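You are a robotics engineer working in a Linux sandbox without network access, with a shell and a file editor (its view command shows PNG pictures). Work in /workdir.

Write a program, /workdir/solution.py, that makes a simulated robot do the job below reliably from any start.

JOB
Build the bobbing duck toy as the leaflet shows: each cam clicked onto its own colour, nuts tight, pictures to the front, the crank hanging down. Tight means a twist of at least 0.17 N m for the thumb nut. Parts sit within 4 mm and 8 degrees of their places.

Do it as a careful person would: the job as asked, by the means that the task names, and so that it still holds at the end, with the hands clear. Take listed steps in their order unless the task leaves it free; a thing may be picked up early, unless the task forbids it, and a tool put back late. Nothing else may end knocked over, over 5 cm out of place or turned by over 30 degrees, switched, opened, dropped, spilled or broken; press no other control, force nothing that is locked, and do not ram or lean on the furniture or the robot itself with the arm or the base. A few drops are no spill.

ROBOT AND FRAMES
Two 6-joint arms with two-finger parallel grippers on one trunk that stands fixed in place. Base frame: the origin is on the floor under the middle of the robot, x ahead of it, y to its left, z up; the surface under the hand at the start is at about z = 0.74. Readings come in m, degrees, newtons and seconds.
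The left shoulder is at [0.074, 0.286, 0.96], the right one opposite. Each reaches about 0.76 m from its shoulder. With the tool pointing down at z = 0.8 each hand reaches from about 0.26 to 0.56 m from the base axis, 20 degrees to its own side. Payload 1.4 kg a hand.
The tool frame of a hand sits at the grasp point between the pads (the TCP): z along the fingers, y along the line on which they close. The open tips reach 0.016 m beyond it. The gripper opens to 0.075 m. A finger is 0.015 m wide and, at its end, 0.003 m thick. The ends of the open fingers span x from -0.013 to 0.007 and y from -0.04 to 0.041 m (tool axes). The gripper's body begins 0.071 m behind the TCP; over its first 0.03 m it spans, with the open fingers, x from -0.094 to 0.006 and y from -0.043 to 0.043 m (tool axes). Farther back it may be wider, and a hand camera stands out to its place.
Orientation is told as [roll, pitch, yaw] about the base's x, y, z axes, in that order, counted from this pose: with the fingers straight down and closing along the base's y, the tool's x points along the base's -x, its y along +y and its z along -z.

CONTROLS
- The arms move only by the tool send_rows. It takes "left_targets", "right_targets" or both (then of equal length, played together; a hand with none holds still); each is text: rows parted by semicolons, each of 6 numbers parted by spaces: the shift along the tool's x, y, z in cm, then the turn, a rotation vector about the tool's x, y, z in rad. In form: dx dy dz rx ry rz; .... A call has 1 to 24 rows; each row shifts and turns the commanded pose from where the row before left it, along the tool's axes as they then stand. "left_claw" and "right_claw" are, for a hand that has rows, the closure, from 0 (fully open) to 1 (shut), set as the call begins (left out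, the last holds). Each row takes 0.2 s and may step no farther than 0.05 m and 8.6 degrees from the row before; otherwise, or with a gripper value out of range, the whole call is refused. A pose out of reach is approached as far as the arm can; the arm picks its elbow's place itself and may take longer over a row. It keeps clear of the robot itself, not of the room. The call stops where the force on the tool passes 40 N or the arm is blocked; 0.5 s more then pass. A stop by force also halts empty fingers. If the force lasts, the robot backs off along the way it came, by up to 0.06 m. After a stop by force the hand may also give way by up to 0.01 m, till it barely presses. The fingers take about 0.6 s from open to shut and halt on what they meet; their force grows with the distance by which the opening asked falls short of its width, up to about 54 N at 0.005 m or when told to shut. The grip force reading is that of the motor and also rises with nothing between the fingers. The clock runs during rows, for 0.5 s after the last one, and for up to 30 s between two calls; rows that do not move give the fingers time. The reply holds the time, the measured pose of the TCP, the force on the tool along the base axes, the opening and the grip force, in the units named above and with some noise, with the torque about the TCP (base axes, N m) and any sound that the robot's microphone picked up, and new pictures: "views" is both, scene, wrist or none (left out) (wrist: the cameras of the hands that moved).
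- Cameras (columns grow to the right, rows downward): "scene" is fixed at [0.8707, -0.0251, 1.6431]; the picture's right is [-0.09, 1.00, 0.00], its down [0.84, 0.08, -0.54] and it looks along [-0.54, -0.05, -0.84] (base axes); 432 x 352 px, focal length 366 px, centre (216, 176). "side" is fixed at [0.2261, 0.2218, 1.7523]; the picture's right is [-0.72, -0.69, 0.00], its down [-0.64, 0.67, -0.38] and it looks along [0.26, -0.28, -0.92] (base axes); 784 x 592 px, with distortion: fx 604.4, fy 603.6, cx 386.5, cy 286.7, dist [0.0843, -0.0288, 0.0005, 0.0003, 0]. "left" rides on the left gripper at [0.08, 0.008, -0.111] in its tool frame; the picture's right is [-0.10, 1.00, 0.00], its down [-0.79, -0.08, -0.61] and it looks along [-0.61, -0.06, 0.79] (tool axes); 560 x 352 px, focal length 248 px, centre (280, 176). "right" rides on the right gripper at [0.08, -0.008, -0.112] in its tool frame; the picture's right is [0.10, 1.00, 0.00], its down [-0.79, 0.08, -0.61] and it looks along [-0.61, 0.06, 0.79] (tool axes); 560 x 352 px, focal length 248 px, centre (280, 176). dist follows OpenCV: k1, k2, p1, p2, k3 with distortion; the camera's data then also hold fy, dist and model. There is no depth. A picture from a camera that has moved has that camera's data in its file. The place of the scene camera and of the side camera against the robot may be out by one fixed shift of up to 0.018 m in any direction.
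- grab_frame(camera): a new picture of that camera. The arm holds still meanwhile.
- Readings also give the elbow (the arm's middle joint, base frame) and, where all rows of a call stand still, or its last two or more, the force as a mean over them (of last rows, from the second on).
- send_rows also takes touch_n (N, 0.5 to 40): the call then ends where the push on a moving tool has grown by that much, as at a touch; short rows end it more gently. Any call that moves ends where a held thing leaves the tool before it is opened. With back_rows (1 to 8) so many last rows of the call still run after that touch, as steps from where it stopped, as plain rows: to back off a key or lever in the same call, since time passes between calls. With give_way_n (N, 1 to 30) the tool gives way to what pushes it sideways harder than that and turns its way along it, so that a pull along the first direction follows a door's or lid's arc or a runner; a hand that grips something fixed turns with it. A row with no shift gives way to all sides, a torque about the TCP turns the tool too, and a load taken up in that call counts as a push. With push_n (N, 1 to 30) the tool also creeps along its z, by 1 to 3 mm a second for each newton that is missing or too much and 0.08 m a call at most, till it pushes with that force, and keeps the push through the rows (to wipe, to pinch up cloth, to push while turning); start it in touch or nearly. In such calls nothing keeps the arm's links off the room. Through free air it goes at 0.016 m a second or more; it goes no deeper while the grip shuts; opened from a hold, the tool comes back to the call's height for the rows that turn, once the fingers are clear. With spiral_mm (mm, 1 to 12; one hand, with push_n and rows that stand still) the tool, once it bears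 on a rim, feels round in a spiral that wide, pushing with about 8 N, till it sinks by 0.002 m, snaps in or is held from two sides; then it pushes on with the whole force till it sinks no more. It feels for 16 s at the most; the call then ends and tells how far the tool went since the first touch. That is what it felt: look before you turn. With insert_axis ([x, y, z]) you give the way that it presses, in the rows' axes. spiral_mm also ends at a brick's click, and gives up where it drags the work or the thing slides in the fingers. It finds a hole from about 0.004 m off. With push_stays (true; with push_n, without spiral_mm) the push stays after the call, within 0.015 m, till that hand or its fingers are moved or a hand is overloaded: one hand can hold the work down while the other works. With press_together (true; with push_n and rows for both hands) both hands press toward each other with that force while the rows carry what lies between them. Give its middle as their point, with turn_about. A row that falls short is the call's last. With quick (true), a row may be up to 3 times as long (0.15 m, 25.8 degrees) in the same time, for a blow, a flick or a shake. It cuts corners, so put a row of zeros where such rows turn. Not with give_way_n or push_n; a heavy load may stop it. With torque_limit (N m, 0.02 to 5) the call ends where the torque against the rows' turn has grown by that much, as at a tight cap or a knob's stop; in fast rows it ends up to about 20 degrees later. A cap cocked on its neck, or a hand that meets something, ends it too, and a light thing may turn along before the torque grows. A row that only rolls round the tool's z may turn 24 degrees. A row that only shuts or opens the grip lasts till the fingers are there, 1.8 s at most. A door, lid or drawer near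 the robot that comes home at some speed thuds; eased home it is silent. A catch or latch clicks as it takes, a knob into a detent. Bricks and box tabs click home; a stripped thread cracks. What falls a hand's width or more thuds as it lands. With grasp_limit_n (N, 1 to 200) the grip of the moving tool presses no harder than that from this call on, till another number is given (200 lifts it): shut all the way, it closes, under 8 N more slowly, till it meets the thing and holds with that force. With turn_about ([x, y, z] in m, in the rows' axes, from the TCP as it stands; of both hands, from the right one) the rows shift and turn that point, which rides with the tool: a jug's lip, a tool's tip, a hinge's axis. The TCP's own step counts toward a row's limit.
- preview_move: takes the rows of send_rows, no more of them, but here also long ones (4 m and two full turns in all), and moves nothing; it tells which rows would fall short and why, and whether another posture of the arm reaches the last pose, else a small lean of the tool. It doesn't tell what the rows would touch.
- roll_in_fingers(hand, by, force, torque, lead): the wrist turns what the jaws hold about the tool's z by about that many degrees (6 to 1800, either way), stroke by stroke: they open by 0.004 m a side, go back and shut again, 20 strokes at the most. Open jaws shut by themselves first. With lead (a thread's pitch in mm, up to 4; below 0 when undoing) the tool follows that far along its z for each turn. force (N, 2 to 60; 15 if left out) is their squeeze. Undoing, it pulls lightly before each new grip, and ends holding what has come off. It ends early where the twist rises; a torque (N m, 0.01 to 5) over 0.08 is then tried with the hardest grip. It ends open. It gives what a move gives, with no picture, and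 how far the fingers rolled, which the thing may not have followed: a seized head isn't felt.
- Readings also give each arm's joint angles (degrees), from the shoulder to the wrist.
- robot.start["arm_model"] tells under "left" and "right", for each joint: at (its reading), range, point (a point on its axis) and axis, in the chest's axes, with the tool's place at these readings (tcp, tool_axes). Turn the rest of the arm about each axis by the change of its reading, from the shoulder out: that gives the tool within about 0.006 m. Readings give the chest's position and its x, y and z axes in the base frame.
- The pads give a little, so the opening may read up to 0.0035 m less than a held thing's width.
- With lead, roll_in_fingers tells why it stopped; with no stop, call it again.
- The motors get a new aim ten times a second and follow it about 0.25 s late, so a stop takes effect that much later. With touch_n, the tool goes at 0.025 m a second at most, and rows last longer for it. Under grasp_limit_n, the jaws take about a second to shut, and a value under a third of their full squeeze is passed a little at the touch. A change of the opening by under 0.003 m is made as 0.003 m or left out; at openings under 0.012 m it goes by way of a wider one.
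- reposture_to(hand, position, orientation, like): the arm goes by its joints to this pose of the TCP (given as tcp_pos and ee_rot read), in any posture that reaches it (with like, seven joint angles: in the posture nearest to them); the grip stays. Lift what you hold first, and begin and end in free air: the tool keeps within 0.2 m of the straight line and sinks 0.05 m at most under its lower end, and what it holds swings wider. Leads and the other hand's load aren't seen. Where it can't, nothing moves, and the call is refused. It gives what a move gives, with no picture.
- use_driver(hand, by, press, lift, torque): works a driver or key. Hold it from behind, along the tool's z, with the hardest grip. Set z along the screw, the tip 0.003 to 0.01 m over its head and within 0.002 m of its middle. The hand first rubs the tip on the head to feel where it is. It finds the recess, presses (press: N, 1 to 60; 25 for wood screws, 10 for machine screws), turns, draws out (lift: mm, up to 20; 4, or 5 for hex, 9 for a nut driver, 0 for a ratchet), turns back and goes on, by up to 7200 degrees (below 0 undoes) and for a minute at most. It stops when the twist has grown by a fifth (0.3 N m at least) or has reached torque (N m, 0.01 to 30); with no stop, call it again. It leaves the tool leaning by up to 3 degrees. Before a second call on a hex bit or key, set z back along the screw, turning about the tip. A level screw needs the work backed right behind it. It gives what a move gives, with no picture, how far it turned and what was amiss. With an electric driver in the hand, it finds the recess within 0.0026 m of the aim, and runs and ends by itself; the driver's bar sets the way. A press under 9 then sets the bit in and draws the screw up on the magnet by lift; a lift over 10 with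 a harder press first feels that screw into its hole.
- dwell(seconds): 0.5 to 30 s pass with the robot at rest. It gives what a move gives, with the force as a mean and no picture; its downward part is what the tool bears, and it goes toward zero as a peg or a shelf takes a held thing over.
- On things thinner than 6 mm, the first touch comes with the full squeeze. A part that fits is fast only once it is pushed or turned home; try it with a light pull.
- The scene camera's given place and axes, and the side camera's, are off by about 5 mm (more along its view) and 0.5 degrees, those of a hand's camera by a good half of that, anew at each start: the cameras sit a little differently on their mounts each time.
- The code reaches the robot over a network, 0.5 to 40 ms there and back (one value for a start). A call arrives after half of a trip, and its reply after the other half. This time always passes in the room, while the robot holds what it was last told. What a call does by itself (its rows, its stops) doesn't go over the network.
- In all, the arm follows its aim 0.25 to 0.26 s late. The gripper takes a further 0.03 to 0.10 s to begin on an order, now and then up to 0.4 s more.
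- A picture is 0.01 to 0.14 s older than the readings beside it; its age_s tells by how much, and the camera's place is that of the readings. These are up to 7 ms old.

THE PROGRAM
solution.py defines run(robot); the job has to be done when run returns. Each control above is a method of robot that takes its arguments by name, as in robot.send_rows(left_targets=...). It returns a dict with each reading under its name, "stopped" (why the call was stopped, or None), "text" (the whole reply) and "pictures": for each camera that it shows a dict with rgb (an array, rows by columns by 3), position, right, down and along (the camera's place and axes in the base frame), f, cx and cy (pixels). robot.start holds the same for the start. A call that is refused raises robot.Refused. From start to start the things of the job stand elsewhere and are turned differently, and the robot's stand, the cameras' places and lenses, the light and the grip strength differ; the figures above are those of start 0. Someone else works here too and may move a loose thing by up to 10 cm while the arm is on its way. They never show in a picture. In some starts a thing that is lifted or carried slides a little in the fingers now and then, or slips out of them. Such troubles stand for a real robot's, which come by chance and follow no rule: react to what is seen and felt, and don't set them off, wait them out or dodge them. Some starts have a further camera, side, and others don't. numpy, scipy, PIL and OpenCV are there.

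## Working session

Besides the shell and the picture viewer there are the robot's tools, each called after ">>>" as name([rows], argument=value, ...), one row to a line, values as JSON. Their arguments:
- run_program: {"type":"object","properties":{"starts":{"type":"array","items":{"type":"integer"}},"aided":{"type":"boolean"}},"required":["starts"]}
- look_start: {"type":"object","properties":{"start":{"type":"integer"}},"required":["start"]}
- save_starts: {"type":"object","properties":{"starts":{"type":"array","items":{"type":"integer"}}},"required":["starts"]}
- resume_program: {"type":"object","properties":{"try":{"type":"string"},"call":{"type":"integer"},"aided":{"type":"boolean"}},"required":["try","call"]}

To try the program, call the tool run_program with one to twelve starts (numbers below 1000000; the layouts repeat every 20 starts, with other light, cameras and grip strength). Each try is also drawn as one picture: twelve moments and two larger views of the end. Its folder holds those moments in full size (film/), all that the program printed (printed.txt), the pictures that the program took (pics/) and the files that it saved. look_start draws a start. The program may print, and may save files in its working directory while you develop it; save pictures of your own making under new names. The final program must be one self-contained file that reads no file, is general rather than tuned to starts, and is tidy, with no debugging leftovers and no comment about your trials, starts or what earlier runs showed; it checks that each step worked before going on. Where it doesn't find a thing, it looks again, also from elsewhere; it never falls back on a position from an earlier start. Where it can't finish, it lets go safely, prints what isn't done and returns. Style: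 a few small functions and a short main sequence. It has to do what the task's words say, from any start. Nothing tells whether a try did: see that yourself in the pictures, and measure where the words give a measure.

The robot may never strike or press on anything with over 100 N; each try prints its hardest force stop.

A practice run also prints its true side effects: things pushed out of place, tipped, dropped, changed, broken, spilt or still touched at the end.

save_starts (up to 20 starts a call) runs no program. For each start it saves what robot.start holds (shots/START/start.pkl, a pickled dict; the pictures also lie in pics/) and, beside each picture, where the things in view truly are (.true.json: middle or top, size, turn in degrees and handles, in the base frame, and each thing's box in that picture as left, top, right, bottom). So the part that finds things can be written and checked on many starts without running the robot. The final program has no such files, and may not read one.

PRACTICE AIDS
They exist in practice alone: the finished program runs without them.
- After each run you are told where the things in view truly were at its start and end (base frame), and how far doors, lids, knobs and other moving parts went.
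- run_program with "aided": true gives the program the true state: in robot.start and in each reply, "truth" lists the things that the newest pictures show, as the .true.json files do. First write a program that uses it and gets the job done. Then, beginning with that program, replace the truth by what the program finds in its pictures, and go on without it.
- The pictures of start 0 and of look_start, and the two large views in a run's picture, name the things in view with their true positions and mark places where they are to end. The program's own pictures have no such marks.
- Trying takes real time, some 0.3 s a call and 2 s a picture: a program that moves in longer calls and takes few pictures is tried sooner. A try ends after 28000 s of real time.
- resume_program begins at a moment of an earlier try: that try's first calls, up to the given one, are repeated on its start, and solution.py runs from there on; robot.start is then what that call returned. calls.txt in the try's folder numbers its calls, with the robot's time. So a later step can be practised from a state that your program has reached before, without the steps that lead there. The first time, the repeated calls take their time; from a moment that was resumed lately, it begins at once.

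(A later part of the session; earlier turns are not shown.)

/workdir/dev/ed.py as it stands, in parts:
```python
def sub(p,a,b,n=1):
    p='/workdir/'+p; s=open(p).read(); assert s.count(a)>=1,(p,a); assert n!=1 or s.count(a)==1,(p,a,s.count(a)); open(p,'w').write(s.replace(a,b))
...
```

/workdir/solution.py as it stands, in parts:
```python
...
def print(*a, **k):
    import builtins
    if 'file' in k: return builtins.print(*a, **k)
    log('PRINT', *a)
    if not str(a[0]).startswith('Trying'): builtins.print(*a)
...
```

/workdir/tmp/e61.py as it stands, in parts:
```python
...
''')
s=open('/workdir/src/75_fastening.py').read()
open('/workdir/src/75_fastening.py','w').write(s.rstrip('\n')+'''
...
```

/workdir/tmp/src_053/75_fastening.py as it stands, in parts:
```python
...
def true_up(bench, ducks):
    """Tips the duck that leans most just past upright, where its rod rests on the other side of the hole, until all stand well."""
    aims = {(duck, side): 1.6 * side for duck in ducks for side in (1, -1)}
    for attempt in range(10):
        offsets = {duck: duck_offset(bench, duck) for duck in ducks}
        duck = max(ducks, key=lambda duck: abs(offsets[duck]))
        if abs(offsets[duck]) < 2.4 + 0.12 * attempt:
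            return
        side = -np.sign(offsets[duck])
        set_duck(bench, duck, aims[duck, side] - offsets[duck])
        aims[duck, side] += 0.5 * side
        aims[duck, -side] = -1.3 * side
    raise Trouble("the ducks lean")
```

View /workdir/runs/053_start153/film.png

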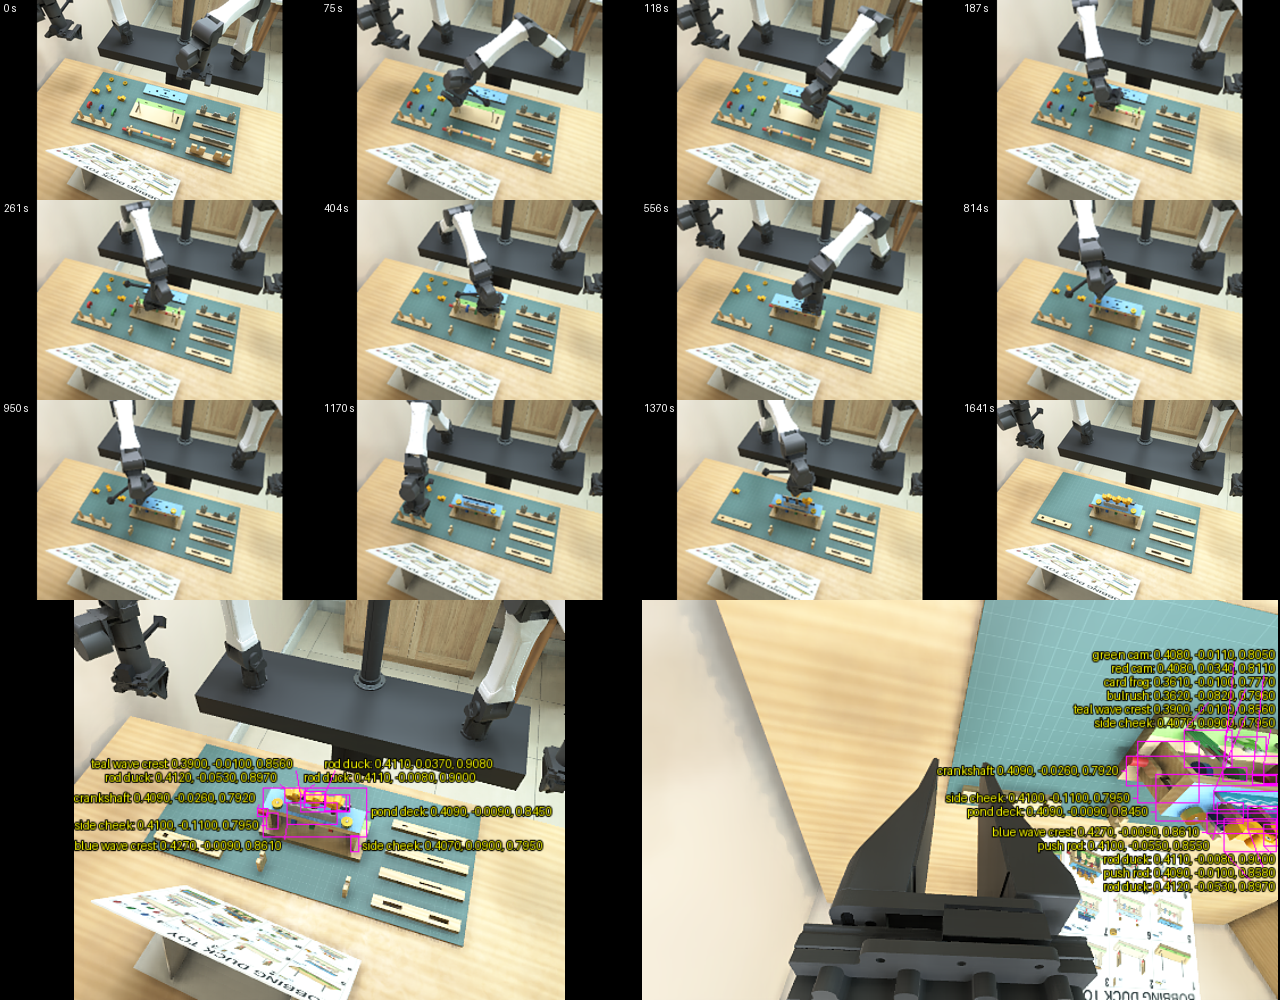

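```bash
cd /workdir && cat > tmp/e63.py <<'EOF'
import sys; sys.path.insert(0,'dev')
from ed import sub
sub('src/75_fastening.py','aims = {(duck, side): 1.6 * side','aims = {(duck, side): 1.5 * side')
sub('src/75_fastening.py','< 2.4 + 0.12 * attempt','< 2.2 + 0.09 * attempt')
EOF
python3 tmp/e63.py && rm -rf tmp/src_054 && cp -r src tmp/src_054 && python3 build.py && python3 -c "import runpy; d=runpy.run_path('solution.py'); print('ok', d['run'])" && grep -n "open(\|pickle\|truth\|imwrite\|\.save(" solution.py; grep -n "print(" solution.py; cat src/30_vision.py src/31_edges.py src/32_fit.py | head -380
```

```text
2324 lines
ok <function run at 0x7f4e56f0e8e0>
2258:            print(f"Trying again: {trouble}.")
2323:    print("Not done: " + ", ".join(undone + amiss) if undone or amiss else "The toy is built.")
# -------------------------------------------------------------------- vision

WIDTH, HEIGHT = 560, 352
NEAR = 12.0
PAINTS = {"mat": (110, 150, 142), "wood": (235, 203, 133), "table": (216, 195, 150),
          "grass": (169, 230, 135), "pond": (129, 195, 238), "hole": (80, 60, 40),
          "steel": (170, 165, 150), "red": (194, 70, 58), "green": (83, 170, 88),
          "blue": (61, 108, 175), "yellow": (240, 176, 52), "brass": (220, 172, 47),
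          "teal": (52, 135, 148), "navy": (51, 85, 137), "leaf": (72, 130, 59),
          "olive": (117, 125, 42), "card": (188, 192, 172), "oak": (201, 165, 104),
          "reed": (62, 132, 70), "finger": (55, 55, 58)}


class Photo:
    """A picture of a hand camera, with the camera's pose in the kit frame."""

    def __init__(self, picture, place):
        self.rgb = picture["rgb"].astype(np.float32)
        self.focal = picture["f"]
        self.centre = np.array([picture["cx"], picture["cy"]]) - 0.5
        self.pose = place

    def pixels(self, local):
        return local[..., :2] / local[..., 2:] * self.focal + self.centre

    def project(self, points):
        return self.pixels(apply(inverse(self.pose), points))

    def rays(self, pixels):
        flat = (np.asarray(pixels, float) - self.centre) / self.focal
        return np.concatenate([flat, np.ones_like(flat[..., :1])], axis=-1)

    def on_level(self, pixels, height):
        """Where the rays through the pixels meet a level plane."""
        rays = self.rays(pixels) @ self.pose[:3, :3].T
        return self.pose[:3, 3] + rays * (height - self.pose[2, 3]) / rays[..., 2:]

    def colours(self, pixels):
        return cv2.remap(self.rgb, pixels.astype(np.float32), None, cv2.INTER_LINEAR,
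                         borderMode=cv2.BORDER_REPLICATE)


def clipped(loop):
    """The part of a loop that lies in front of the camera."""
    if loop[:, 2].min() >= NEAR:
        return loop
    kept = []
    for a, b in zip(loop, np.roll(loop, -1, axis=0)):
        if a[2] >= NEAR:
            kept.append(a)
        if (a[2] >= NEAR) != (b[2] >= NEAR):
            kept.append(a + (b - a) * (NEAR - a[2]) / (b[2] - a[2]))
    return np.array(kept).reshape(-1, 3)


class Drawing:
    """What a photo should show: the face and the body at every pixel."""

    def __init__(self, photo, bodies):
        self.photo = photo
        self.nearness = np.zeros((HEIGHT, WIDTH), np.float32)
        self.face = np.zeros((HEIGHT, WIDTH), np.int32)
        planes, colours, names, paints = [np.zeros(3)], [PAINTS["table"]], [""], ["table"]
        for body in bodies:
            shape, local = body.shape, inverse(photo.pose) @ body.pose
            corners, normals = apply(local, shape.corners), shape.normals @ local[:3, :3].T
            offsets = (normals * corners[[loops[0][0] for loops in shape.loops]]).sum(1)
            light = 0.62 + 0.38 * (shape.normals @ body.pose[2, :3]).clip(-0.3, 1)
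            for i in np.flatnonzero(offsets < -1e-3):
                plane = normals[i] / offsets[i]
                if self.fill([clipped(corners[loop]) for loop in shape.loops[i]], plane, len(planes)):
                    planes.append(plane)
                    colours.append(np.multiply(PAINTS[shape.paints[i]], light[i]))
                    names.append(body.name)
                    paints.append(shape.paints[i])
        self.planes, self.colours = np.array(planes), np.array(colours, float)
        self.names, self.paints = np.array(names), np.array(paints)

    def fill(self, loops, plane, number):
        loops = [self.photo.pixels(loop) for loop in loops if len(loop) > 2]
        if not loops:
            return False
        left, top = np.maximum(np.floor(loops[0].min(0)), 0).astype(int)
        right, bottom = np.minimum(np.ceil(loops[0].max(0)) + 1, (WIDTH, HEIGHT)).astype(int)
        if right <= left or bottom <= top:
            return False
        inside = np.zeros((bottom - top, right - left), np.uint8)
        cv2.fillPoly(inside, [np.round((loop - (left, top)) * 16).astype(np.int32) for loop in loops], 1, shift=4)
        u = (np.arange(left, right) - self.photo.centre[0]) / self.photo.focal
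        v = (np.arange(top, bottom) - self.photo.centre[1]) / self.photo.focal
        nearness = np.minimum(plane[0] * u + (plane[1] * v + plane[2])[:, None], 1 / NEAR)
        window = np.s_[top:bottom, left:right]
        nearer = (inside > 0) & (nearness > self.nearness[window])
        self.nearness[window][nearer] = nearness[nearer]
        self.face[window][nearer] = number
        return True

    def face_at(self, pixels):
        u, v = np.moveaxis(np.round(pixels).astype(int), -1, 0)
        return self.face[v.clip(0, HEIGHT - 1), u.clip(0, WIDTH - 1)]

    def mask(self, *names):
        return np.isin(self.names, names)[self.face]
class Edges:
    """Points on the visible edges of a body, and how well the photo fits beside each."""

    STEP = 0.5

    def __init__(self, drawing, body, reach, spacing=4.0):
        self.photo, self.body = drawing.photo, body
        found = [outline_points(drawing, body, spacing)]
        found += [grid_points(drawing, 2 * spacing)] if body.name == "mat" and reach <= 6 else []
        self.points, self.across, self.contrast = (np.concatenate(column) for column in zip(*found))
        self.pixels = self.photo.project(self.points)
        self.offsets = np.arange(-reach, reach + self.STEP / 2, self.STEP)
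        self.response = self.responses() if len(self.points) else np.zeros((0, len(self.offsets)))

    def responses(self):
        """The strength of the expected step, or of a grid line, at each offset across an edge."""
        offsets = np.arange(-3, len(self.offsets) + 3) * self.STEP + self.offsets[0]
        spots = self.pixels[:, None] + offsets[:, None] * self.across[:, None]
        along = (self.across @ [[0, 1], [-1, 0]])[:, None]
        profile = np.mean([self.photo.colours(spots + k * along) for k in (-2, -1, 0, 1, 2)], axis=0)
        size = np.linalg.norm(self.contrast, axis=1)
        slope = (profile[:, 5:-1] + profile[:, 4:-2] - profile[:, 2:-4] - profile[:, 1:-5]) / 3
        signed = np.einsum("nlc,nc->nl", slope, self.contrast / np.maximum(size, 1e-9)[:, None])
        step = np.maximum(signed * (size[:, None] > 45), 0.5 * np.linalg.norm(slope, axis=2))
        grey = profile.mean(2)
        line = 1.5 * (2 * grey[:, 3:-3] - grey[:, :-6] - grey[:, 6:]) * (np.abs(grey[:, :-6] - grey[:, 6:]) < 10)
        return np.maximum(np.where(size[:, None] > 0, step, line), 0)

    def peaks(self, count=3):
        """The best few offsets for each point, and how much each is to be believed."""
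        before, middle, after = self.response[:, :-2], self.response[:, 1:-1], self.response[:, 2:]
        height = np.where((middle > before) & (middle >= after), middle, 0)
        best = np.argsort(-height, axis=1)[:, :count]
        before, middle, after, height = (np.take_along_axis(a, best, 1) for a in (before, middle, after, height))
        fraction = 0.5 * (before - after) / np.minimum(before - 2 * middle + after, -1e-6)
        belief = height ** 2 / (height ** 2 + 10 ** 2) * (height / np.maximum(height[:, :1], 1e-6)) ** 0.5
        return self.offsets[best + 1] + self.STEP * fraction.clip(-1, 1), belief

    def found(self):
        """Which of the points lie on an edge in the photo."""
        offsets, belief = self.peaks()
        return ((np.abs(offsets) < 1.2) & (belief > 0.2)).any(1)

    def slopes(self, pivot):
        """How far each point moves across its edge for a nudge of the pivot."""
        local = apply(inverse(self.photo.pose), self.points)
        pull = np.c_[self.across, -(self.across * local[:, :2]).sum(1) / local[:, 2]]
        pull = (pull * self.photo.focal / local[:, 2:]) @ self.photo.pose[:3, :3].T @ pivot[:3, :3]
        return np.c_[pull, np.cross(apply(inverse(pivot), self.points), pull)]


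def spaced_points(photo, starts, ends, spacing):
    """Points along segments, evenly spaced in the photo, with the direction across them."""
    to_camera = inverse(photo.pose)
    a, b = apply(to_camera, starts), apply(to_camera, ends)
    low, high = np.zeros(len(a)), np.ones(len(a))
    side, rise = (np.array([WIDTH, HEIGHT]) / 2 - 4) / photo.focal
    for plane, least in (((1, 0, side), 0), ((-1, 0, side), 0), ((0, 1, rise), 0), ((0, -1, rise), 0), (Z, 2 * NEAR)):
        first, second = a @ plane - least, b @ plane - least
        crossing = first / np.where(first == second, 1e-9, first - second)
        low = np.where(first < 0, np.maximum(low, np.where(second < 0, 1, crossing)), low)
        high = np.where(second < 0, np.minimum(high, crossing), high)
    seen = low < high
    a, b = (a + (b - a) * low[:, None])[seen], (a + (b - a) * high[:, None])[seen]
    span = photo.pixels(b) - photo.pixels(a)
    length = np.linalg.norm(span, axis=1)
    counts = np.where(length > 1.5, np.maximum(np.floor(length / spacing - 0.3), 1), 0).astype(int)
    index = np.repeat(np.arange(len(a)), counts)
    part = ((np.arange(len(index)) - np.repeat(np.cumsum(counts) - counts, counts) + 1) / (counts[index] + 1))[:, None]
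    near, far = (1 - part) / a[index, 2:], part / b[index, 2:]
    return (a[index] * near + b[index] * far) / (near + far), (span[index] / length[index, None]) @ [[0, 1], [-1, 0]]


def outline_points(drawing, body, spacing):
    """The visible creases and silhouettes of a body, with the step in colour across them."""
    photo, name, shape, place = drawing.photo, body.name, body.shape, body.pose
    corners, normals = apply(place, shape.corners), shape.normals @ place[:3, :3].T
    start, end, one, other = shape.edges.T
    sight = corners[start] - photo.pose[:3, 3]
    front, back = (sight * normals[one]).sum(1) < 0, (sight * normals[other]).sum(1) < 0
    crease = (normals[one] * normals[other]).sum(1) < 0.8
    drawn = (front != back) | (front & crease)
    local, across = spaced_points(photo, corners[start[drawn]], corners[end[drawn]], spacing)
    pixels = photo.pixels(local)
    sides = [drawing.face_at(pixels + sign * 1.6 * across) for sign in (-1, 1)]
    gaps = np.array([((drawing.planes[side] * local).sum(1) - 1) * local[:, 2] for side in sides])
    own = np.array([drawing.names[side] == name for side in sides])
    contrast = drawing.colours[sides[1]] - drawing.colours[sides[0]]
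    keep = (gaps < np.where(own, 3.0, 0.6)).all(0) & (own & (np.abs(gaps) < 3)).any(0)
    keep &= np.linalg.norm(contrast, axis=1) > 8
    fingers_beside = sum(drawing.paints[drawing.face_at(pixels + sign * 4 * across)] == "finger" for sign in (-1, 1))
    keep &= fingers_beside <= name.startswith("finger")
    return apply(photo.pose, local[keep]), across[keep], contrast[keep]


def grid_points(drawing, spacing):
    """The points of the mat's grid lines that lie open and near enough to be seen."""
    photo = drawing.photo
    local, across = spaced_points(photo, *GRID_LINES, spacing)
    pixels = photo.pixels(local)
    points = apply(photo.pose, local)
    keep = np.linalg.norm(photo.on_level(pixels + across, 0) - points, axis=1) < 2.2
    for k in (-5, 0, 5):
        keep &= drawing.paints[drawing.face_at(pixels + k * across)] == "mat"
    return points[keep], across[keep], np.zeros((keep.sum(), 3))


def covariance(shifts, degrees):
    return np.diag(np.square(np.r_[np.broadcast_to(shifts, 3), np.radians(np.broadcast_to(degrees, 3))]))


def lever(pivot):
    """Turns a nudge of a pivot into one about the origin of the frame that the pivot stands in."""
    matrix = np.kron(np.eye(2), pivot[:3, :3])
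    matrix[:3, 3:] = np.cross(pivot[:3, 3], pivot[:3, :3].T).T
    return matrix


def about(pivot, spread):
    return lever(pivot) @ spread @ lever(pivot).T


def level(body, spread):
    """A spread that is given in the kit's axes, in those of a body."""
    return about(pose(rotation=body.pose[:3, :3].T), spread)


class Guess:
    """The uncertain pose of a body, with the things that move along with it."""

    def __init__(self, body, spread, riders=()):
        self.body, self.spread, self.movers = body, spread, [body, *riders]
        self.total, self.doubt = np.zeros(6), spread

    def state(self):
        return [mover.pose for mover in self.movers], self.total, self.doubt

    def restore(self, state):
        poses, self.total, self.doubt = state
        for mover, place in zip(self.movers, poses):
            mover.pose = place

    def nudge(self, step):
        change = nudged(self.body.pose, step) @ inverse(self.body.pose)
        for mover in self.movers:
            mover.pose = change @ mover.pose
        self.total = self.total + step

    def surprise(self):
        """How far the body has been moved, in standard deviations."""
        return np.sqrt(self.total @ inverse(self.spread) @ self.total)

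    def sense(self, body, photo):
        """One if a nudge moves the body before the camera, minus one if it moves the camera."""
        return (body in self.movers) - (photo in self.movers)

    def slopes(self, edges):
        return self.sense(edges.body, edges.photo) * edges.slopes(self.body.pose)


def rough_step(sets, guess, share, random, tries=1200):
    """The nudge that brings most edges onto a likely place, searched over a share of the spread."""
    root = np.linalg.cholesky(guess.spread) * share
    slopes = np.concatenate([guess.slopes(edges) for edges in sets]) @ root
    response = np.concatenate([edges.response for edges in sets])
    thinned = np.s_[::max(1, len(slopes) // 300)]
    slopes, merit = slopes[thinned], (response / (response + 20)).astype(np.float32)[thinned]
    rows, middle = np.arange(len(slopes)), merit.shape[1] // 2
    trials = np.r_[np.zeros((1, 6)), random.normal(size=(2 * tries, 6))]
    scale = inverse(np.linalg.cholesky(slopes.T @ slopes / len(slopes) + np.eye(6) * 4.0))
    for blur in (4.0, 3.0, 2.0, 1.2, 0.8):
        width = 2 * round(blur) + 1
        soft = cv2.blur(cv2.dilate(merit, np.ones((1, width))), (width, 1))
        soft = np.pad(soft - soft.mean(1, keepdims=True), ((0, 0), (1, 1)))
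        columns = np.round(trials @ slopes.T / Edges.STEP).astype(int) + middle + 1
        score = soft[rows, columns.clip(0, soft.shape[1] - 1)].mean(1) - 0.003 * (trials ** 2).sum(1)
        best = trials[np.argsort(-score)[:tries // 15]]
        trials = np.r_[best, np.repeat(best, 14, axis=0) + 0.5 * blur * random.normal(size=(14 * len(best), 6)) @ scale]
    return root @ best[0]


def fine_step(sets, guesses, widths):
    """Nudges all the guesses together onto the edges, and notes how sure each of them is then."""
    slopes = np.concatenate([np.hstack([guess.slopes(edges) for guess in guesses]) for edges in sets])
    offsets, belief = (np.concatenate(column) for column in zip(*(edges.peaks() for edges in sets)))
    prior = block_diag(*(inverse(guess.spread) for guess in guesses))
    expected = -np.concatenate([guess.total for guess in guesses])
    step = np.zeros(len(prior))
    for width in np.repeat(widths, 3):
        share = belief * np.exp(-0.5 * ((offsets - (slopes @ step)[:, None]) / width) ** 2)
        share *= belief / (share.sum(1, keepdims=True) + 0.15) / (2 * width) ** 2
        doubt = inverse((slopes.T * share.sum(1)) @ slopes + prior)
        step = doubt @ (slopes.T @ (share * offsets).sum(1) + prior @ expected)
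    for guess, first in zip(guesses, range(0, len(step), 6)):
        guess.nudge(step[first:first + 6])
        guess.doubt = doubt[first:first + 6, first:first + 6]


class View:
    """A photo, and a model of the room that is brought into line with it by the edges of its bodies."""

    def __init__(self, photo, bodies):
        self.photo, self.found = photo, {}
        self.random = np.random.default_rng(0)
        self.redraw(bodies)

    def redraw(self, bodies=None):
        self.bodies = bodies or self.bodies
        self.drawing = Drawing(self.photo, self.bodies)

    def edges(self, bodies, reach):
        return [Edges(self.drawing, body, reach, 2.5 if isinstance(body, Part) else 4.0) for body in bodies]

    def shows(self, bodies, least):
        """Whether at least so many points of the bodies' edges should be in sight."""
        return sum(len(edges.points) for edges in self.edges(bodies, 1)) >= least

    def apart(self, body, place):
        """By how many pixels a body's points would move if it had another pose."""
        here, there = (self.photo.project(apply(either, cloud_of(body.shape))) for either in (body.pose, place))
        return np.linalg.norm(here - there, axis=1).mean()

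    def share(self, *bodies):
        """The share of the bodies' edges that the photo bore out at their last fit; a bad one among them tells."""
        hits, counts = np.array([(self.found[body].sum(), len(self.found[body])) for body in bodies]).T
        weights = 150 / np.maximum(counts, 150)
        return min(hits @ weights / (counts @ weights + 5), ((hits + 20) / (counts + 20)).min() + 0.15)

    def roughly(self, guess, watched):
        bodies = [body for body in watched if guess.sense(body, self.photo)]
        slopes = np.concatenate([guess.slopes(edges) for edges in self.edges(bodies, 1)])
        if len(slopes) < 12:
            return
        scatter = np.sqrt(np.percentile(((slopes @ guess.spread) * slopes).sum(1), 80))
        for share in (1.0, 0.4, 0.15):
            if scatter * share > 1.2:
                sets = self.edges(bodies, int(np.clip(3 * scatter * share, 7, 40)))
                if sum(len(edges.points) for edges in sets) >= 12:
                    guess.nudge(rough_step(sets, guess, share, self.random))
                    self.redraw()

    def attempt(self, guesses, watched):
        self.redraw()
        for guess in guesses:
            self.roughly(guess, watched)
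        for reach, widths in ((5, (1.8, 1.1)), (3, (1.0, 0.6))):
            fine_step(self.edges(watched, reach), guesses, widths)
            self.redraw()
        self.found = self.found | {edges.body: edges.found() for edges in self.edges(watched, 3)}
        return self.share(*watched)

    def fit(self, guesses, watched, least, tries=1):
        """Keeps the best of some attempts if it bears out enough of the edges; else nothing is changed."""
        before, best = [guess.state() for guess in guesses], None
        for _ in range(tries):
            share = self.attempt(guesses, watched)
            if best is None or share > best[0]:
                best = share, self.found, [guess.state() for guess in guesses]
            if best[0] > least + 0.12:
                break
            for guess, state in zip(guesses, best[2]):
                guess.restore(state)
                guess.nudge(self.random.multivariate_normal(np.zeros(6), 0.5 * guess.spread))
        share, self.found, after = best
        for guess, state in zip(guesses, after if share > least else before):
            guess.restore(state)
        self.redraw()
        return share > least
```

```bash
cd /workdir && cat src/35_search.py src/40_kinematics.py; cat dev/hooks.py | head -120
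```

```text
# -------------------------------------------------------------------- search

TABLE_X, TABLE_Y = (-215, 215), (-500, 500)


def tint(rgb):
    """Redness, brightness and blueness."""
    red, green, blue = np.moveaxis(np.asarray(rgb, np.float32), -1, 0)
    level = (red + green + blue) / 3 + 30
    return np.stack([(red - green) / level, 0.2 * np.log(level), 0.75 * (blue - (red + green) / 2) / level], axis=-1)


@functools.lru_cache(maxsize=None)
def shades(*paints):
    """The tints that paints show from shadow to glare."""
    return cKDTree([tint(np.minimum(np.multiply(PAINTS[paint], light) + glare, 255)) for paint in paints
                    for light in np.geomspace(0.35 if paint in ("mat", "table") else 0.12, 2, 30)
                    for glare in ((0, 30, 60, 100, 150) if paint == "brass" else (0, 20))])


def colouring(shape):
    return shades(*sorted(set(shape.paints) - {"hole"}))


def photo_tints(drawing):
    """The tint of each pixel, less the colour cast that the mat shows."""
    tints = tint(cv2.GaussianBlur(drawing.photo.rgb, None, 0.8))
    mat = (drawing.paints == "mat")[drawing.face]
    return tints - (np.median(tints[mat], axis=0) - tint(PAINTS["mat"])) * (1, 0, 1) if mat.sum() > 3000 else tints


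def likeness(drawing, body):
    """The share of a body's pixels that have one of its paints."""
    inside = cv2.erode(drawing.mask(body.name).astype(np.uint8), np.ones((3, 3))) > 0
    return (colouring(body.shape).query(photo_tints(drawing)[inside])[0] < 0.14).sum() / (inside.sum() + 1)


def face_likeness(drawing, body):
    """The share of a body's pixels that have the very paint that is drawn there."""
    inside, tints, paints = drawing.mask(body.name), photo_tints(drawing), drawing.paints[drawing.face]
    alike = sum((shades(paint).query(tints[inside & (paints == paint)])[0] < 0.11).sum() for paint in set(paints[inside]))
    return alike / (inside.sum() + 1)


def unexplained(drawing, shape, wanted):
    """The wanted pixels that the drawing does not explain, and those of them that have one of a shape's paints."""
    tints, odd = photo_tints(drawing), np.zeros((HEIGHT, WIDTH))
    for paint in set(drawing.paints):
        mask = (drawing.paints == paint)[drawing.face] & wanted
        odd[mask] = shades(paint).query(tints[mask])[0]
    mask = cv2.morphologyEx((odd > 0.11).astype(np.uint8), cv2.MORPH_OPEN, np.ones((4, 4))) > 0
    own = np.zeros_like(mask)
    own[mask] = colouring(shape).query(tints[mask])[0] < 0.11
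    return mask, own


@functools.lru_cache(maxsize=None)
def resting_poses(part):
    """The ways in which a part can lie on a level top, with its middle over the origin."""
    poses, corners = [], part.shape.corners - part.middle
    tilts = np.array([turn(Z, heading) @ turn(Y, 12) @ Z for heading in range(0, 360, 30)])
    for *down, depth in sorted(ConvexHull(corners).equations, key=lambda plane: -plane[3]):
        up = np.negative(down)
        rotation = Rotation.align_vectors([Z], [up])[0].as_matrix()
        steady = ((tilts @ rotation @ corners.T).min(1) < depth).all()
        if steady and all(rest[2, :3] @ symmetry[:3, :3] @ up < 0.9 for rest in poses for symmetry in part.symmetries):
            poses.append(pose(-depth * Z, rotation) @ pose(-part.middle))
    return poses


def settled(part, place):
    """The pose in which a part comes to rest when it is let go over the mat."""
    rests = [rest @ symmetry for rest in resting_poses(part) for symmetry in part.symmetries]
    rest = max(rests, key=lambda rest: rest[2, :3] @ place[2, :3])
    swing = Rotation.align_vectors([Z], [place[:3, :3] @ rest[2, :3]])[0].as_matrix()
    return pose((*apply(place, part.middle)[:2], apply(rest, part.middle)[2]), swing @ place[:3, :3]) @ pose(-part.middle)


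def silhouette(photo, shape, place, scale):
    """The shape's outline in a scaled photo, as a small picture with a border, and where its corner lies."""
    pixels = photo.project(apply(place, shape.corners)).clip(-WIDTH, 2 * WIDTH) * scale
    corner = np.floor(pixels.min(0)).astype(int) - 3
    picture = np.zeros(np.ceil(pixels.max(0) - corner + 4).astype(int)[::-1], np.uint8)
    spots = np.round((pixels - corner) * 16).astype(np.int32)
    for loops in shape.loops:
        cv2.fillPoly(picture, [spots[loop] for loop in loops], 1, shift=4)
    return picture, corner


def match_blob(drawing, part, evidence, blob, level):
    """Scores and poses in which a part, resting at a level, would cover a blob best."""
    photo, shape, size = drawing.photo, part.shape, np.linalg.norm(np.ptp(part.shape.corners, axis=0))
    left, top, width, height = blob
    centre = np.array([left + width / 2, top + height / 2])
    scale = min(1.0, 45 * np.linalg.norm(photo.on_level(centre, level) - photo.pose[:3, 3]) / (size * photo.focal))
    border = 160
    small = np.pad(cv2.resize(evidence, None, fx=scale, fy=scale, interpolation=cv2.INTER_AREA), border)
    reach = int(min(max(width, height) * scale / 2 + 4, 40))
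    matches = []
    for rest, yaw in itertools.product(resting_poses(part), range(0, 360, 10)):
        middle = level + apply(rest, shape.corners)[:, 2].max() / 2
        place = pose((*photo.on_level(centre, middle)[:2], level), turn(Z, yaw)) @ rest
        picture, corner = silhouette(photo, shape, place, scale)
        template = (1.4 * picture - 0.4 * cv2.dilate(picture, np.ones((5, 5)))).astype(np.float32)
        u, v = (corner + border - reach).clip(0)
        window = small[v:v + len(picture) + 2 * reach, u:u + picture.shape[1] + 2 * reach]
        if min(np.subtract(window.shape, picture.shape)) >= 0:
            _, score, _, spot = cv2.minMaxLoc(cv2.matchTemplate(window, template, cv2.TM_CCORR))
            matched = centre + (np.add(spot, (u, v)) - border - corner) / scale
            shift = photo.on_level(matched, middle) - photo.on_level(centre, middle)
            matches.append((score / scale ** 2, shifted(place, shift)))
    return sorted(matches, key=lambda match: -match[0])


def sightings(drawing, part):
    """For each patch of a part's colours that the drawing does not explain: the likeliest poses."""
    photo, shape = drawing.photo, part.shape
    hidden = cv2.dilate((drawing.paints == "finger")[drawing.face].astype(np.uint8), np.ones((9, 9))) > 0
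    mask, own = unexplained(drawing, shape, ~hidden)
    evidence = np.where(hidden, 0, 1.6 * mask + 0.4 * own - 1).astype(np.float32)
    near_own = cv2.dilate(cv2.morphologyEx(own.astype(np.uint8), cv2.MORPH_OPEN, np.ones((3, 3))), np.ones((9, 9)))
    _, _, boxes, centres = cv2.connectedComponentsWithStats(near_own * mask)
    smallest = np.prod(np.sort(np.ptp(shape.corners, axis=0))[:2])
    for box, centre in sorted(zip(boxes[1:], centres[1:]), key=lambda pair: -pair[0][4]):
        nearness = drawing.nearness[int(centre[1]), int(centre[0])]
        ground = apply(photo.pose, photo.rays(centre) / nearness) if nearness > 0 else photo.on_level(centre, TABLE_TOP)
        distance = apply(inverse(photo.pose), ground)[2]
        on_table = TABLE_X[0] < ground[0] < TABLE_X[1] and TABLE_Y[0] < ground[1] < TABLE_Y[1] and distance > 0
        if on_table and box[4] * (distance / photo.focal) ** 2 > 0.35 * smallest:
            matches = []
            for level in {round(ground[2]), 0} if ground[2] > 1 else {round(ground[2])}:
                matches += match_blob(drawing, part, evidence, box[:4], level)
            yield distinct(shape, sorted(matches, key=lambda match: -match[0]))


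def distinct(shape, matches, count=5):
    """The best few poses that differ in where they put the shape's surface, or in the paints that face up."""
    kept, seen = [], []
    for score, place in matches[:40]:
        points, paints = apply(place, cloud_of(shape)), set(np.compress(shape.normals @ place[2, :3] > 0.9, shape.paints))
        novel = all(paints != others or tree.query(points)[0].max() > 4 for tree, others in seen)
        if score > 0.6 * matches[0][0] > 0 and len(kept) < count and novel:
            kept.append((score, place))
            seen.append((cKDTree(points), paints))
    return kept
# ---------------------------------------------------------------- kinematics

POINTING_DOWN = np.diag([-1.0, 1.0, -1.0])
UPPER_ARM, FOREARM, FOREARM_BEND = 264.0, np.hypot(245, 60), np.arctan2(60, 245)
WRIST_LINK, WRIST_IN_TOOL = 74.1, np.array([-44.0, 0.0, -166.2])
LOWER_LIMITS = np.radians([-140, -85, 34, -85, -85, -115])
UPPER_LIMITS = np.radians([140, 115, 172, 85, 85, 115])
ROW_UNITS, ROW_RESOLUTION = np.repeat([10.0, 1.0], 3), np.repeat([100, 10000], 3)
SIDE = {"left": 1, "right": -1}


def arm_root(hand):
    return np.array([60.0, 300.0 * SIDE[hand], 960.0])


def forward(hand, joints):
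    """The tool's pose in the base frame, and its six-by-six Jacobian."""
    links = ((0, 0, 0), (20, 0, 0), (0, 0, UPPER_ARM), (245, 0, 60), (0, 0, -WRIST_LINK), (0, 0, 0))
    angles = joints - np.radians([0, 0, 90, 90, 0, 0])
    frame, points, axes = pose(arm_root(hand)), [], []
    for link, axis, angle in zip(links, (Z, Y, Y, Y, X, Z), angles):
        frame = frame @ pose(link, turn(axis, np.degrees(angle)))
        points.append(frame[:3, 3])
        axes.append(frame[:3, :3] @ axis)
    tool = frame @ pose(rotation=POINTING_DOWN) @ pose(-WRIST_IN_TOOL)
    return tool, np.r_[np.cross(axes, tool[:3, 3] - points).T, np.transpose(axes)]


def joints_for(hand, tool):
    """The joint angles for one pose of the tool or for many; a stretched elbow where it is out of reach."""
    axes = tool[..., :3, :3]
    x, y, z = (axes @ WRIST_IN_TOOL + tool[..., :3, 3] - arm_root(hand)).T
    swing = np.arctan2(y, x)
    first, second, third = np.swapaxes((axes @ POINTING_DOWN).T, 0, 1)
    ahead, aside = np.cos(swing) * first + np.sin(swing) * second, np.cos(swing) * second - np.sin(swing) * first
    pitch, lean, roll = np.arctan2(ahead[2], third[2]), -np.arcsin(aside[2].clip(-1, 1)), np.arctan2(aside[0], aside[1])
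    out, up = np.hypot(x, y) - 20 + WRIST_LINK * np.sin(pitch), z + WRIST_LINK * np.cos(pitch)
    bend = np.arccos(np.clip((out ** 2 + up ** 2 - UPPER_ARM ** 2 - FOREARM ** 2) / (2 * UPPER_ARM * FOREARM), -1, 1))
    shoulder = np.arctan2(out, up) - np.arctan2(FOREARM * np.sin(bend), UPPER_ARM + FOREARM * np.cos(bend))
    elbow = bend + FOREARM_BEND
    return np.array([swing, shoulder, elbow, pitch + np.pi - shoulder - elbow, lean, roll]).T


def joint_leeway(joints):
    """How many degrees the joint nearest to its limit has left; those of an opening elbow count for little."""
    return np.degrees(np.minimum((joints - LOWER_LIMITS) * (1, 1, 0.3, 1, 1, 1), UPPER_LIMITS - joints).min(-1))


def raised(hand, joints, height):
    """Joint angles that hold the tool higher, and otherwise as nearly the same as their limits allow."""
    target = shifted(forward(hand, joints)[0], height * Z)
    exact = joints_for(hand, target)
    joints = exact.clip(LOWER_LIMITS, UPPER_LIMITS)
    weights = np.array([0.2, 0.2, 1, 60, 60, 60])
    for _ in range(0 if joint_leeway(exact) >= 0 else 5):
        place, jacobian = forward(hand, joints)
        miss = np.r_[target[:3, 3] - place[:3, 3], rotvec(target[:3, :3] @ place[:3, :3].T)]
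        joints = joints + lsq_linear(np.r_[jacobian * weights[:, None], 10 * np.eye(6)], np.r_[miss * weights, np.zeros(6)],
                                     (LOWER_LIMITS - joints, UPPER_LIMITS - joints), "bvls").x
    return joints


def read_joints(hand, reply):
    """The joint angles, from all the readings that tell of them."""
    side = SIDE[hand]
    told = np.radians(np.delete(reply[f"{hand}_joint angles"], 2) - np.array([0, 0, 0, 0, 90, 0]))
    joints = told * [-side, 1, 1, 1, side, side]
    tool, jacobian = forward(hand, joints)
    rotation = Rotation.from_euler("xyz", reply[f"{hand}_ee_rot"], degrees=True).as_matrix() @ POINTING_DOWN
    miss = np.r_[np.multiply(reply[f"{hand}_tcp_pos"], 1000) - tool[:3, 3], rotvec(rotation @ tool[:3, :3].T)]
    weights = np.r_[np.full(3, 1 / 0.1), np.full(3, 1 / 0.001)]
    rows = np.r_[jacobian * weights[:, None], np.eye(6) / 0.001]
    return joints + np.linalg.lstsq(rows, np.r_[miss * weights, np.zeros(6)], rcond=None)[0]


def rows_text(command, poses):
    """The rows that lead the commanded pose through the poses, and the pose that they leave it in."""
    rows = []
    for place in poses:
        digits = difference(command, place) / ROW_UNITS * ROW_RESOLUTION
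        step = np.round(digits) * (np.abs(digits).max() > 1) / ROW_RESOLUTION
        command = nudged(command, step * ROW_UNITS)
        rows.append(" ".join(f"{value:.4f}" for value in step))
    return "; ".join(rows), command


def joint_steps(start, end, degrees=3.0):
    count = int(np.degrees(np.linalg.norm((end - start) * (1, 1, 1, 0.8, 0.6, 0.5))) / degrees) + 1
    return list(np.linspace(start, end, count + 1)[1:])


def row_share(hand, start, end):
    """How much of a row it takes to get from some joint angles to others; the heavy joints lag if they are hurried."""
    step = difference(forward(hand, start)[0], forward(hand, end)[0])
    heavy = np.degrees(np.abs(end - start)[:3].max())
    return max(np.linalg.norm(step[:3]) / 42, np.degrees(np.linalg.norm(step[3:])) / 7.5, heavy / 6)


def thinned(hand, path, corners):
    """The path without its start, in rows of a fair length that keep its corners."""
    rows = [path[0]]
    for i, joints in enumerate(path[1:], 1):
        if row_share(hand, rows[-1], joints) > 0.5 or i in corners or i == len(path) - 1:
            rows += [joints] * (1 + (i in corners))
    return rows[1:]
# ---- development harness (not part of the final program)
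import sys, os, time, pickle, traceback
np.set_printoptions(precision=2, suppress=True, linewidth=200)
_LOG = None; _N = [0]; _T0 = time.time(); _BENCH = [None]; _CALLS = [0]; _NOW = [0.0]
def log(*a):
    print('[%d %.0f]' % (_CALLS[0], _NOW[0]), *a, file=_LOG, flush=True)
def p6(m): return '(%.1f %.1f %.1f | %.1f %.1f %.1f)' % (*m[:3, 3], *np.degrees(rotvec(m)))
def d6(a, b):
    r = b[:3, :3] @ a[:3, :3].T
    return '(%.1f %.1f %.1f | %.1f %.1f %.1f)' % (*(b[:3, 3] - a[:3, 3]), *np.degrees(rotvec(r)))
def _save(view):
    d = view.record; d.update(after={b.name: b.pose for b in view.bodies if b.pose is not None and not b.name.startswith(('finger', 'palm'))}, camera_after=view.photo.pose)
    os.makedirs('look', exist_ok=True); pickle.dump(d, open('look/%03d.pkl' % d['n'], 'wb'))
_orient = Bench.orient
def _logged_orient(self, hand, photo, lost=False):
    before = hand.tool(); base = self.base.pose; t = time.process_time(); _N[0] += 1; n = _N[0]
    record = dict(n=n, f=photo.focal, call=_CALLS[0], kit=self.calibration.kit, rgb=photo.rgb.astype(np.uint8), camera=photo.pose, side=hand.side, width=hand.width, mount=hand.mount, joints=hand.joints,
                  poses={b.name: b.pose for b in self.bodies()}, held=hand.held and hand.held.name, grasp=hand.first_grasp, spread=self.calibration.tool_spread(hand.side, hand.joints), mounted=[p.name for p in self.mounted()], subjects=[])
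    try: view = _orient(self, hand, photo, lost)
    except Trouble:
        os.makedirs('look', exist_ok=True); pickle.dump(dict(record, after=record['poses'], camera_after=photo.pose), open('look/%03d.pkl' % n, 'wb')); log('LOOK', n, 'BAD'); raise
    view.record = record; _save(view); moved = np.abs(difference(base, self.base.pose) * (1, 1, 1, 57, 57, 57)).max() > 0.5
    log('LOOK', n, hand.side[0], d6(before, hand.tool()), ' '.join('%.2f/%d' % (view.found[b].sum() / max(1, len(view.found[b])), len(view.found[b])) for b in (self.mat, self.racks, self.base) if b in view.found), 'base' + d6(base, self.base.pose) if moved else '', '%.1fs' % (time.process_time() - t) if time.process_time() - t > 1 else '')
    return view
Bench.orient = _logged_orient
_vfit = View.fit
def _logged_vfit(self, guesses, watched, least, tries=1):
    b = watched[0]; before = b.pose; ok = _vfit(self, guesses, watched, least, tries)
    if hasattr(self, 'record'):
        if not _QUIET[0]: log('   fit', b.name, 'ok' if ok else 'NO', '%.2f/%d' % (self.share(b), len(self.found[b])), d6(before, b.pose), 's%.0f' % guesses[0].surprise())
        self.record['subjects'].append((b.name,)); _save(self)
    return ok
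View.fit = _logged_vfit
_QUIET = [False]; _search = Bench.search
def _logged_search(self, view, part):
    _QUIET[0] = True; t = time.process_time(); ok = _search(self, view, part); _QUIET[0] = False; _save(view)
    log('   search', part.name, p6(part.pose) if ok else 'none', '%.1fs' % (time.process_time() - t)); return ok
Bench.search = _logged_search
_REC = []
_send = Hand.send
def _logged_send(self, aims, **options):
    before = self.joints; ok = _send(self, aims, **options); r = self.reply; s = self.side
    _REC.append(dict(call=_CALLS[0], side=s, aims=np.array(aims), before=before, joints=self.joints, force=r[s + '_ft_force'], mean=r.get(s + '_mean force'), torque=r[s + '_wrist_torque'], width=self.width, grip=r[s + '_finger_force'], ok=ok, held=self.held and self.held.name, tool=self.tool(), options=options))
    return ok
Hand.send = _logged_send
def snap(name, hand, bench=None):
    hand.send([hand.aim], views='wrist'); p = hand.reply['pictures'][hand.side]
    pickle.dump(dict(picture=p, camera=hand.tool() @ hand.mount, tool=hand.tool(), width=hand.width, grasp=hand.grasp), open(name + '.pkl', 'wb')); cv2.imwrite(name + '.png', p['rgb'][..., ::-1])
class _Robot:
    def __init__(self, robot): self._r = robot; self.start = robot.start
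    def __getattr__(self, name):
        f = getattr(self._r, name)
        if not callable(f) or isinstance(f, type): return f
        def call(*a, **k):
            r = f(*a, **k); _CALLS[0] += 1; _NOW[0] = r.get('time', _NOW[0])
            if 'out of reach' in r.get('text', ''): log('SHORT', [l for l in r['text'].split('\n') if 'out of reach' in l])
            if r.get('stopped'): log('STOPPED', name, r['stopped'])
            extra = [l for l in r.get('text', '').split('\n') if any(w in l.lower() for w in ('sound', 'heard', 'click', 'thud', 'crack'))]
            if extra: log('SOUND', extra)
            return r
        return call
def checkpoint(bench, tag):
    robots = [h.robot for h in bench.hands]; replies = [h.reply for h in bench.hands]
    for h in bench.hands: h.robot = None; h.reply = {k: v for k, v in h.reply.items() if k != 'pictures'}
    state = dict(cal=bench.calibration.__dict__, hands=[{k: (v.name if isinstance(v, Body) else v) for k, v in h.__dict__.items() if k not in ('calibration', 'partner')} for h in bench.hands],
                 bodies={b.name: {k: v for k, v in b.__dict__.items() if k not in ('shape', 'parent', 'goal', 'grips', 'depth', 'symmetries', 'rack', 'makeshift')} for b in [bench.base] + bench.parts}, calls=_CALLS[0], n=_N[0])
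    os.makedirs('ck', exist_ok=True); pickle.dump(state, open('ck/%d.pkl' % _CALLS[0], 'wb'))
    for h, r, y in zip(bench.hands, robots, replies): h.robot = r; h.reply = y
    log('CHECKPOINT', tag, 'call', _CALLS[0])
def restore(robot, path):
    state = pickle.load(open(path, 'rb')); init = Hand.__init__
    Hand.__init__ = lambda self, robot, side, calibration: setattr(self, 'calibration', calibration)
    bench = Bench(robot); Hand.__init__ = init
    bench.calibration.__dict__.update(state['cal']); named = {b.name: b for b in [bench.base] + bench.parts}
    for name, d in state['bodies'].items():
        d = dict(d); d.pop('goal', None); named[name].__dict__.update(d)
    for h, d in zip(bench.hands, state['hands']):
        h.heard = ''; h.in_step = True; h.__dict__.update(d); h.robot = robot; h.held = named.get(h.held)
    _CALLS[0] = state['calls']; _N[0] = state['n']
    return bench
def part(bench, name): return next(p for p in bench.parts if p.name == name)
_main = globals().get('run')
def run(robot):
    global _LOG
    _LOG = open('log.txt', 'w')
    try: (globals().get('experiment') or _main)(_Robot(robot))
    except Exception:
        log(traceback.format_exc()); print(traceback.format_exc()[-160:])
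    pickle.dump(_REC, open('sends.pkl', 'wb'))
    log('END real %.0f cpu %.0f' % (time.time() - _T0, time.process_time()))
def _where(hand, place):
    P = inverse(place.pose()) @ hand.held.pose; return p6(P)
def _wrap(name, before=None, after=None):
    f = globals()[name]
    def g(*a, **k):
        if before: log(name, before(*a, **k))
        r = f(*a, **k)
        if after: log(name, '->', after(r, *a, **k))
        return r
    globals()[name] = g
_wrap('take', lambda b, p, pl: '%s %s w%.0f lean %.0f leeway %.0f' % (p.name, pl.hand.side, pl.width, np.degrees(np.arccos(-(p.pose @ pl.grasp)[2, 2].clip(-1, 1))), pl.hand.leeway(p.pose @ pl.grasp)),
      lambda r, b, p, pl: 'width %.1f/%.1f grasp off %s' % (pl.hand.held_width, pl.hand.width, p6(inverse(pl.grasp) @ pl.hand.grasp)))
_wrap('slide_in', lambda h, pl, aside: '%s from %s' % (np.round(aside, 1), _where(h, pl)), lambda r, h, pl, aside: '%s %s' % (r, _where(h, pl)))
_press = press
def press(hand, place, force, *a):
    before = _where(hand, place); r = _press(hand, place, force, *a); log('   press', force, a, before, '->', _where(hand, place), hand.reply[hand.side + '_ft_force']); return r
_find_turn = Bench.find_turn
def _logged_find_turn(self, view, shaft):
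    a = _find_turn(self, view, shaft); log('   turn %.1f' % a); return a
Bench.find_turn = _logged_find_turn
_wrap('hook_on', lambda b, h, seat, pl, aside: '%s tilt %.0f from %s' % (np.round(aside, 1), np.degrees(rotvec(inverse(pl.body.pose) @ seat.body.pose)[1]), _where(h, seat)), lambda r, b, h, seat, pl, aside: '%s %s' % (r, _where(h, pl if r else seat)))
_carry = mount
def mount(bench, p):
    _BENCH[0] = bench
    checkpoint(bench, 'carry ' + p.name)
    try: _carry(bench, p)
    except Trouble as t: log('TROUBLE', t); raise
    except Exception: log('ERROR', traceback.format_exc()); raise
    log('DONE' if p.mounted else 'NOT HOME', p.name, 'lost' if p.pose is None else p6(inverse(bench.base.pose @ p.goal) @ p.pose))
_stroke = stroke
```

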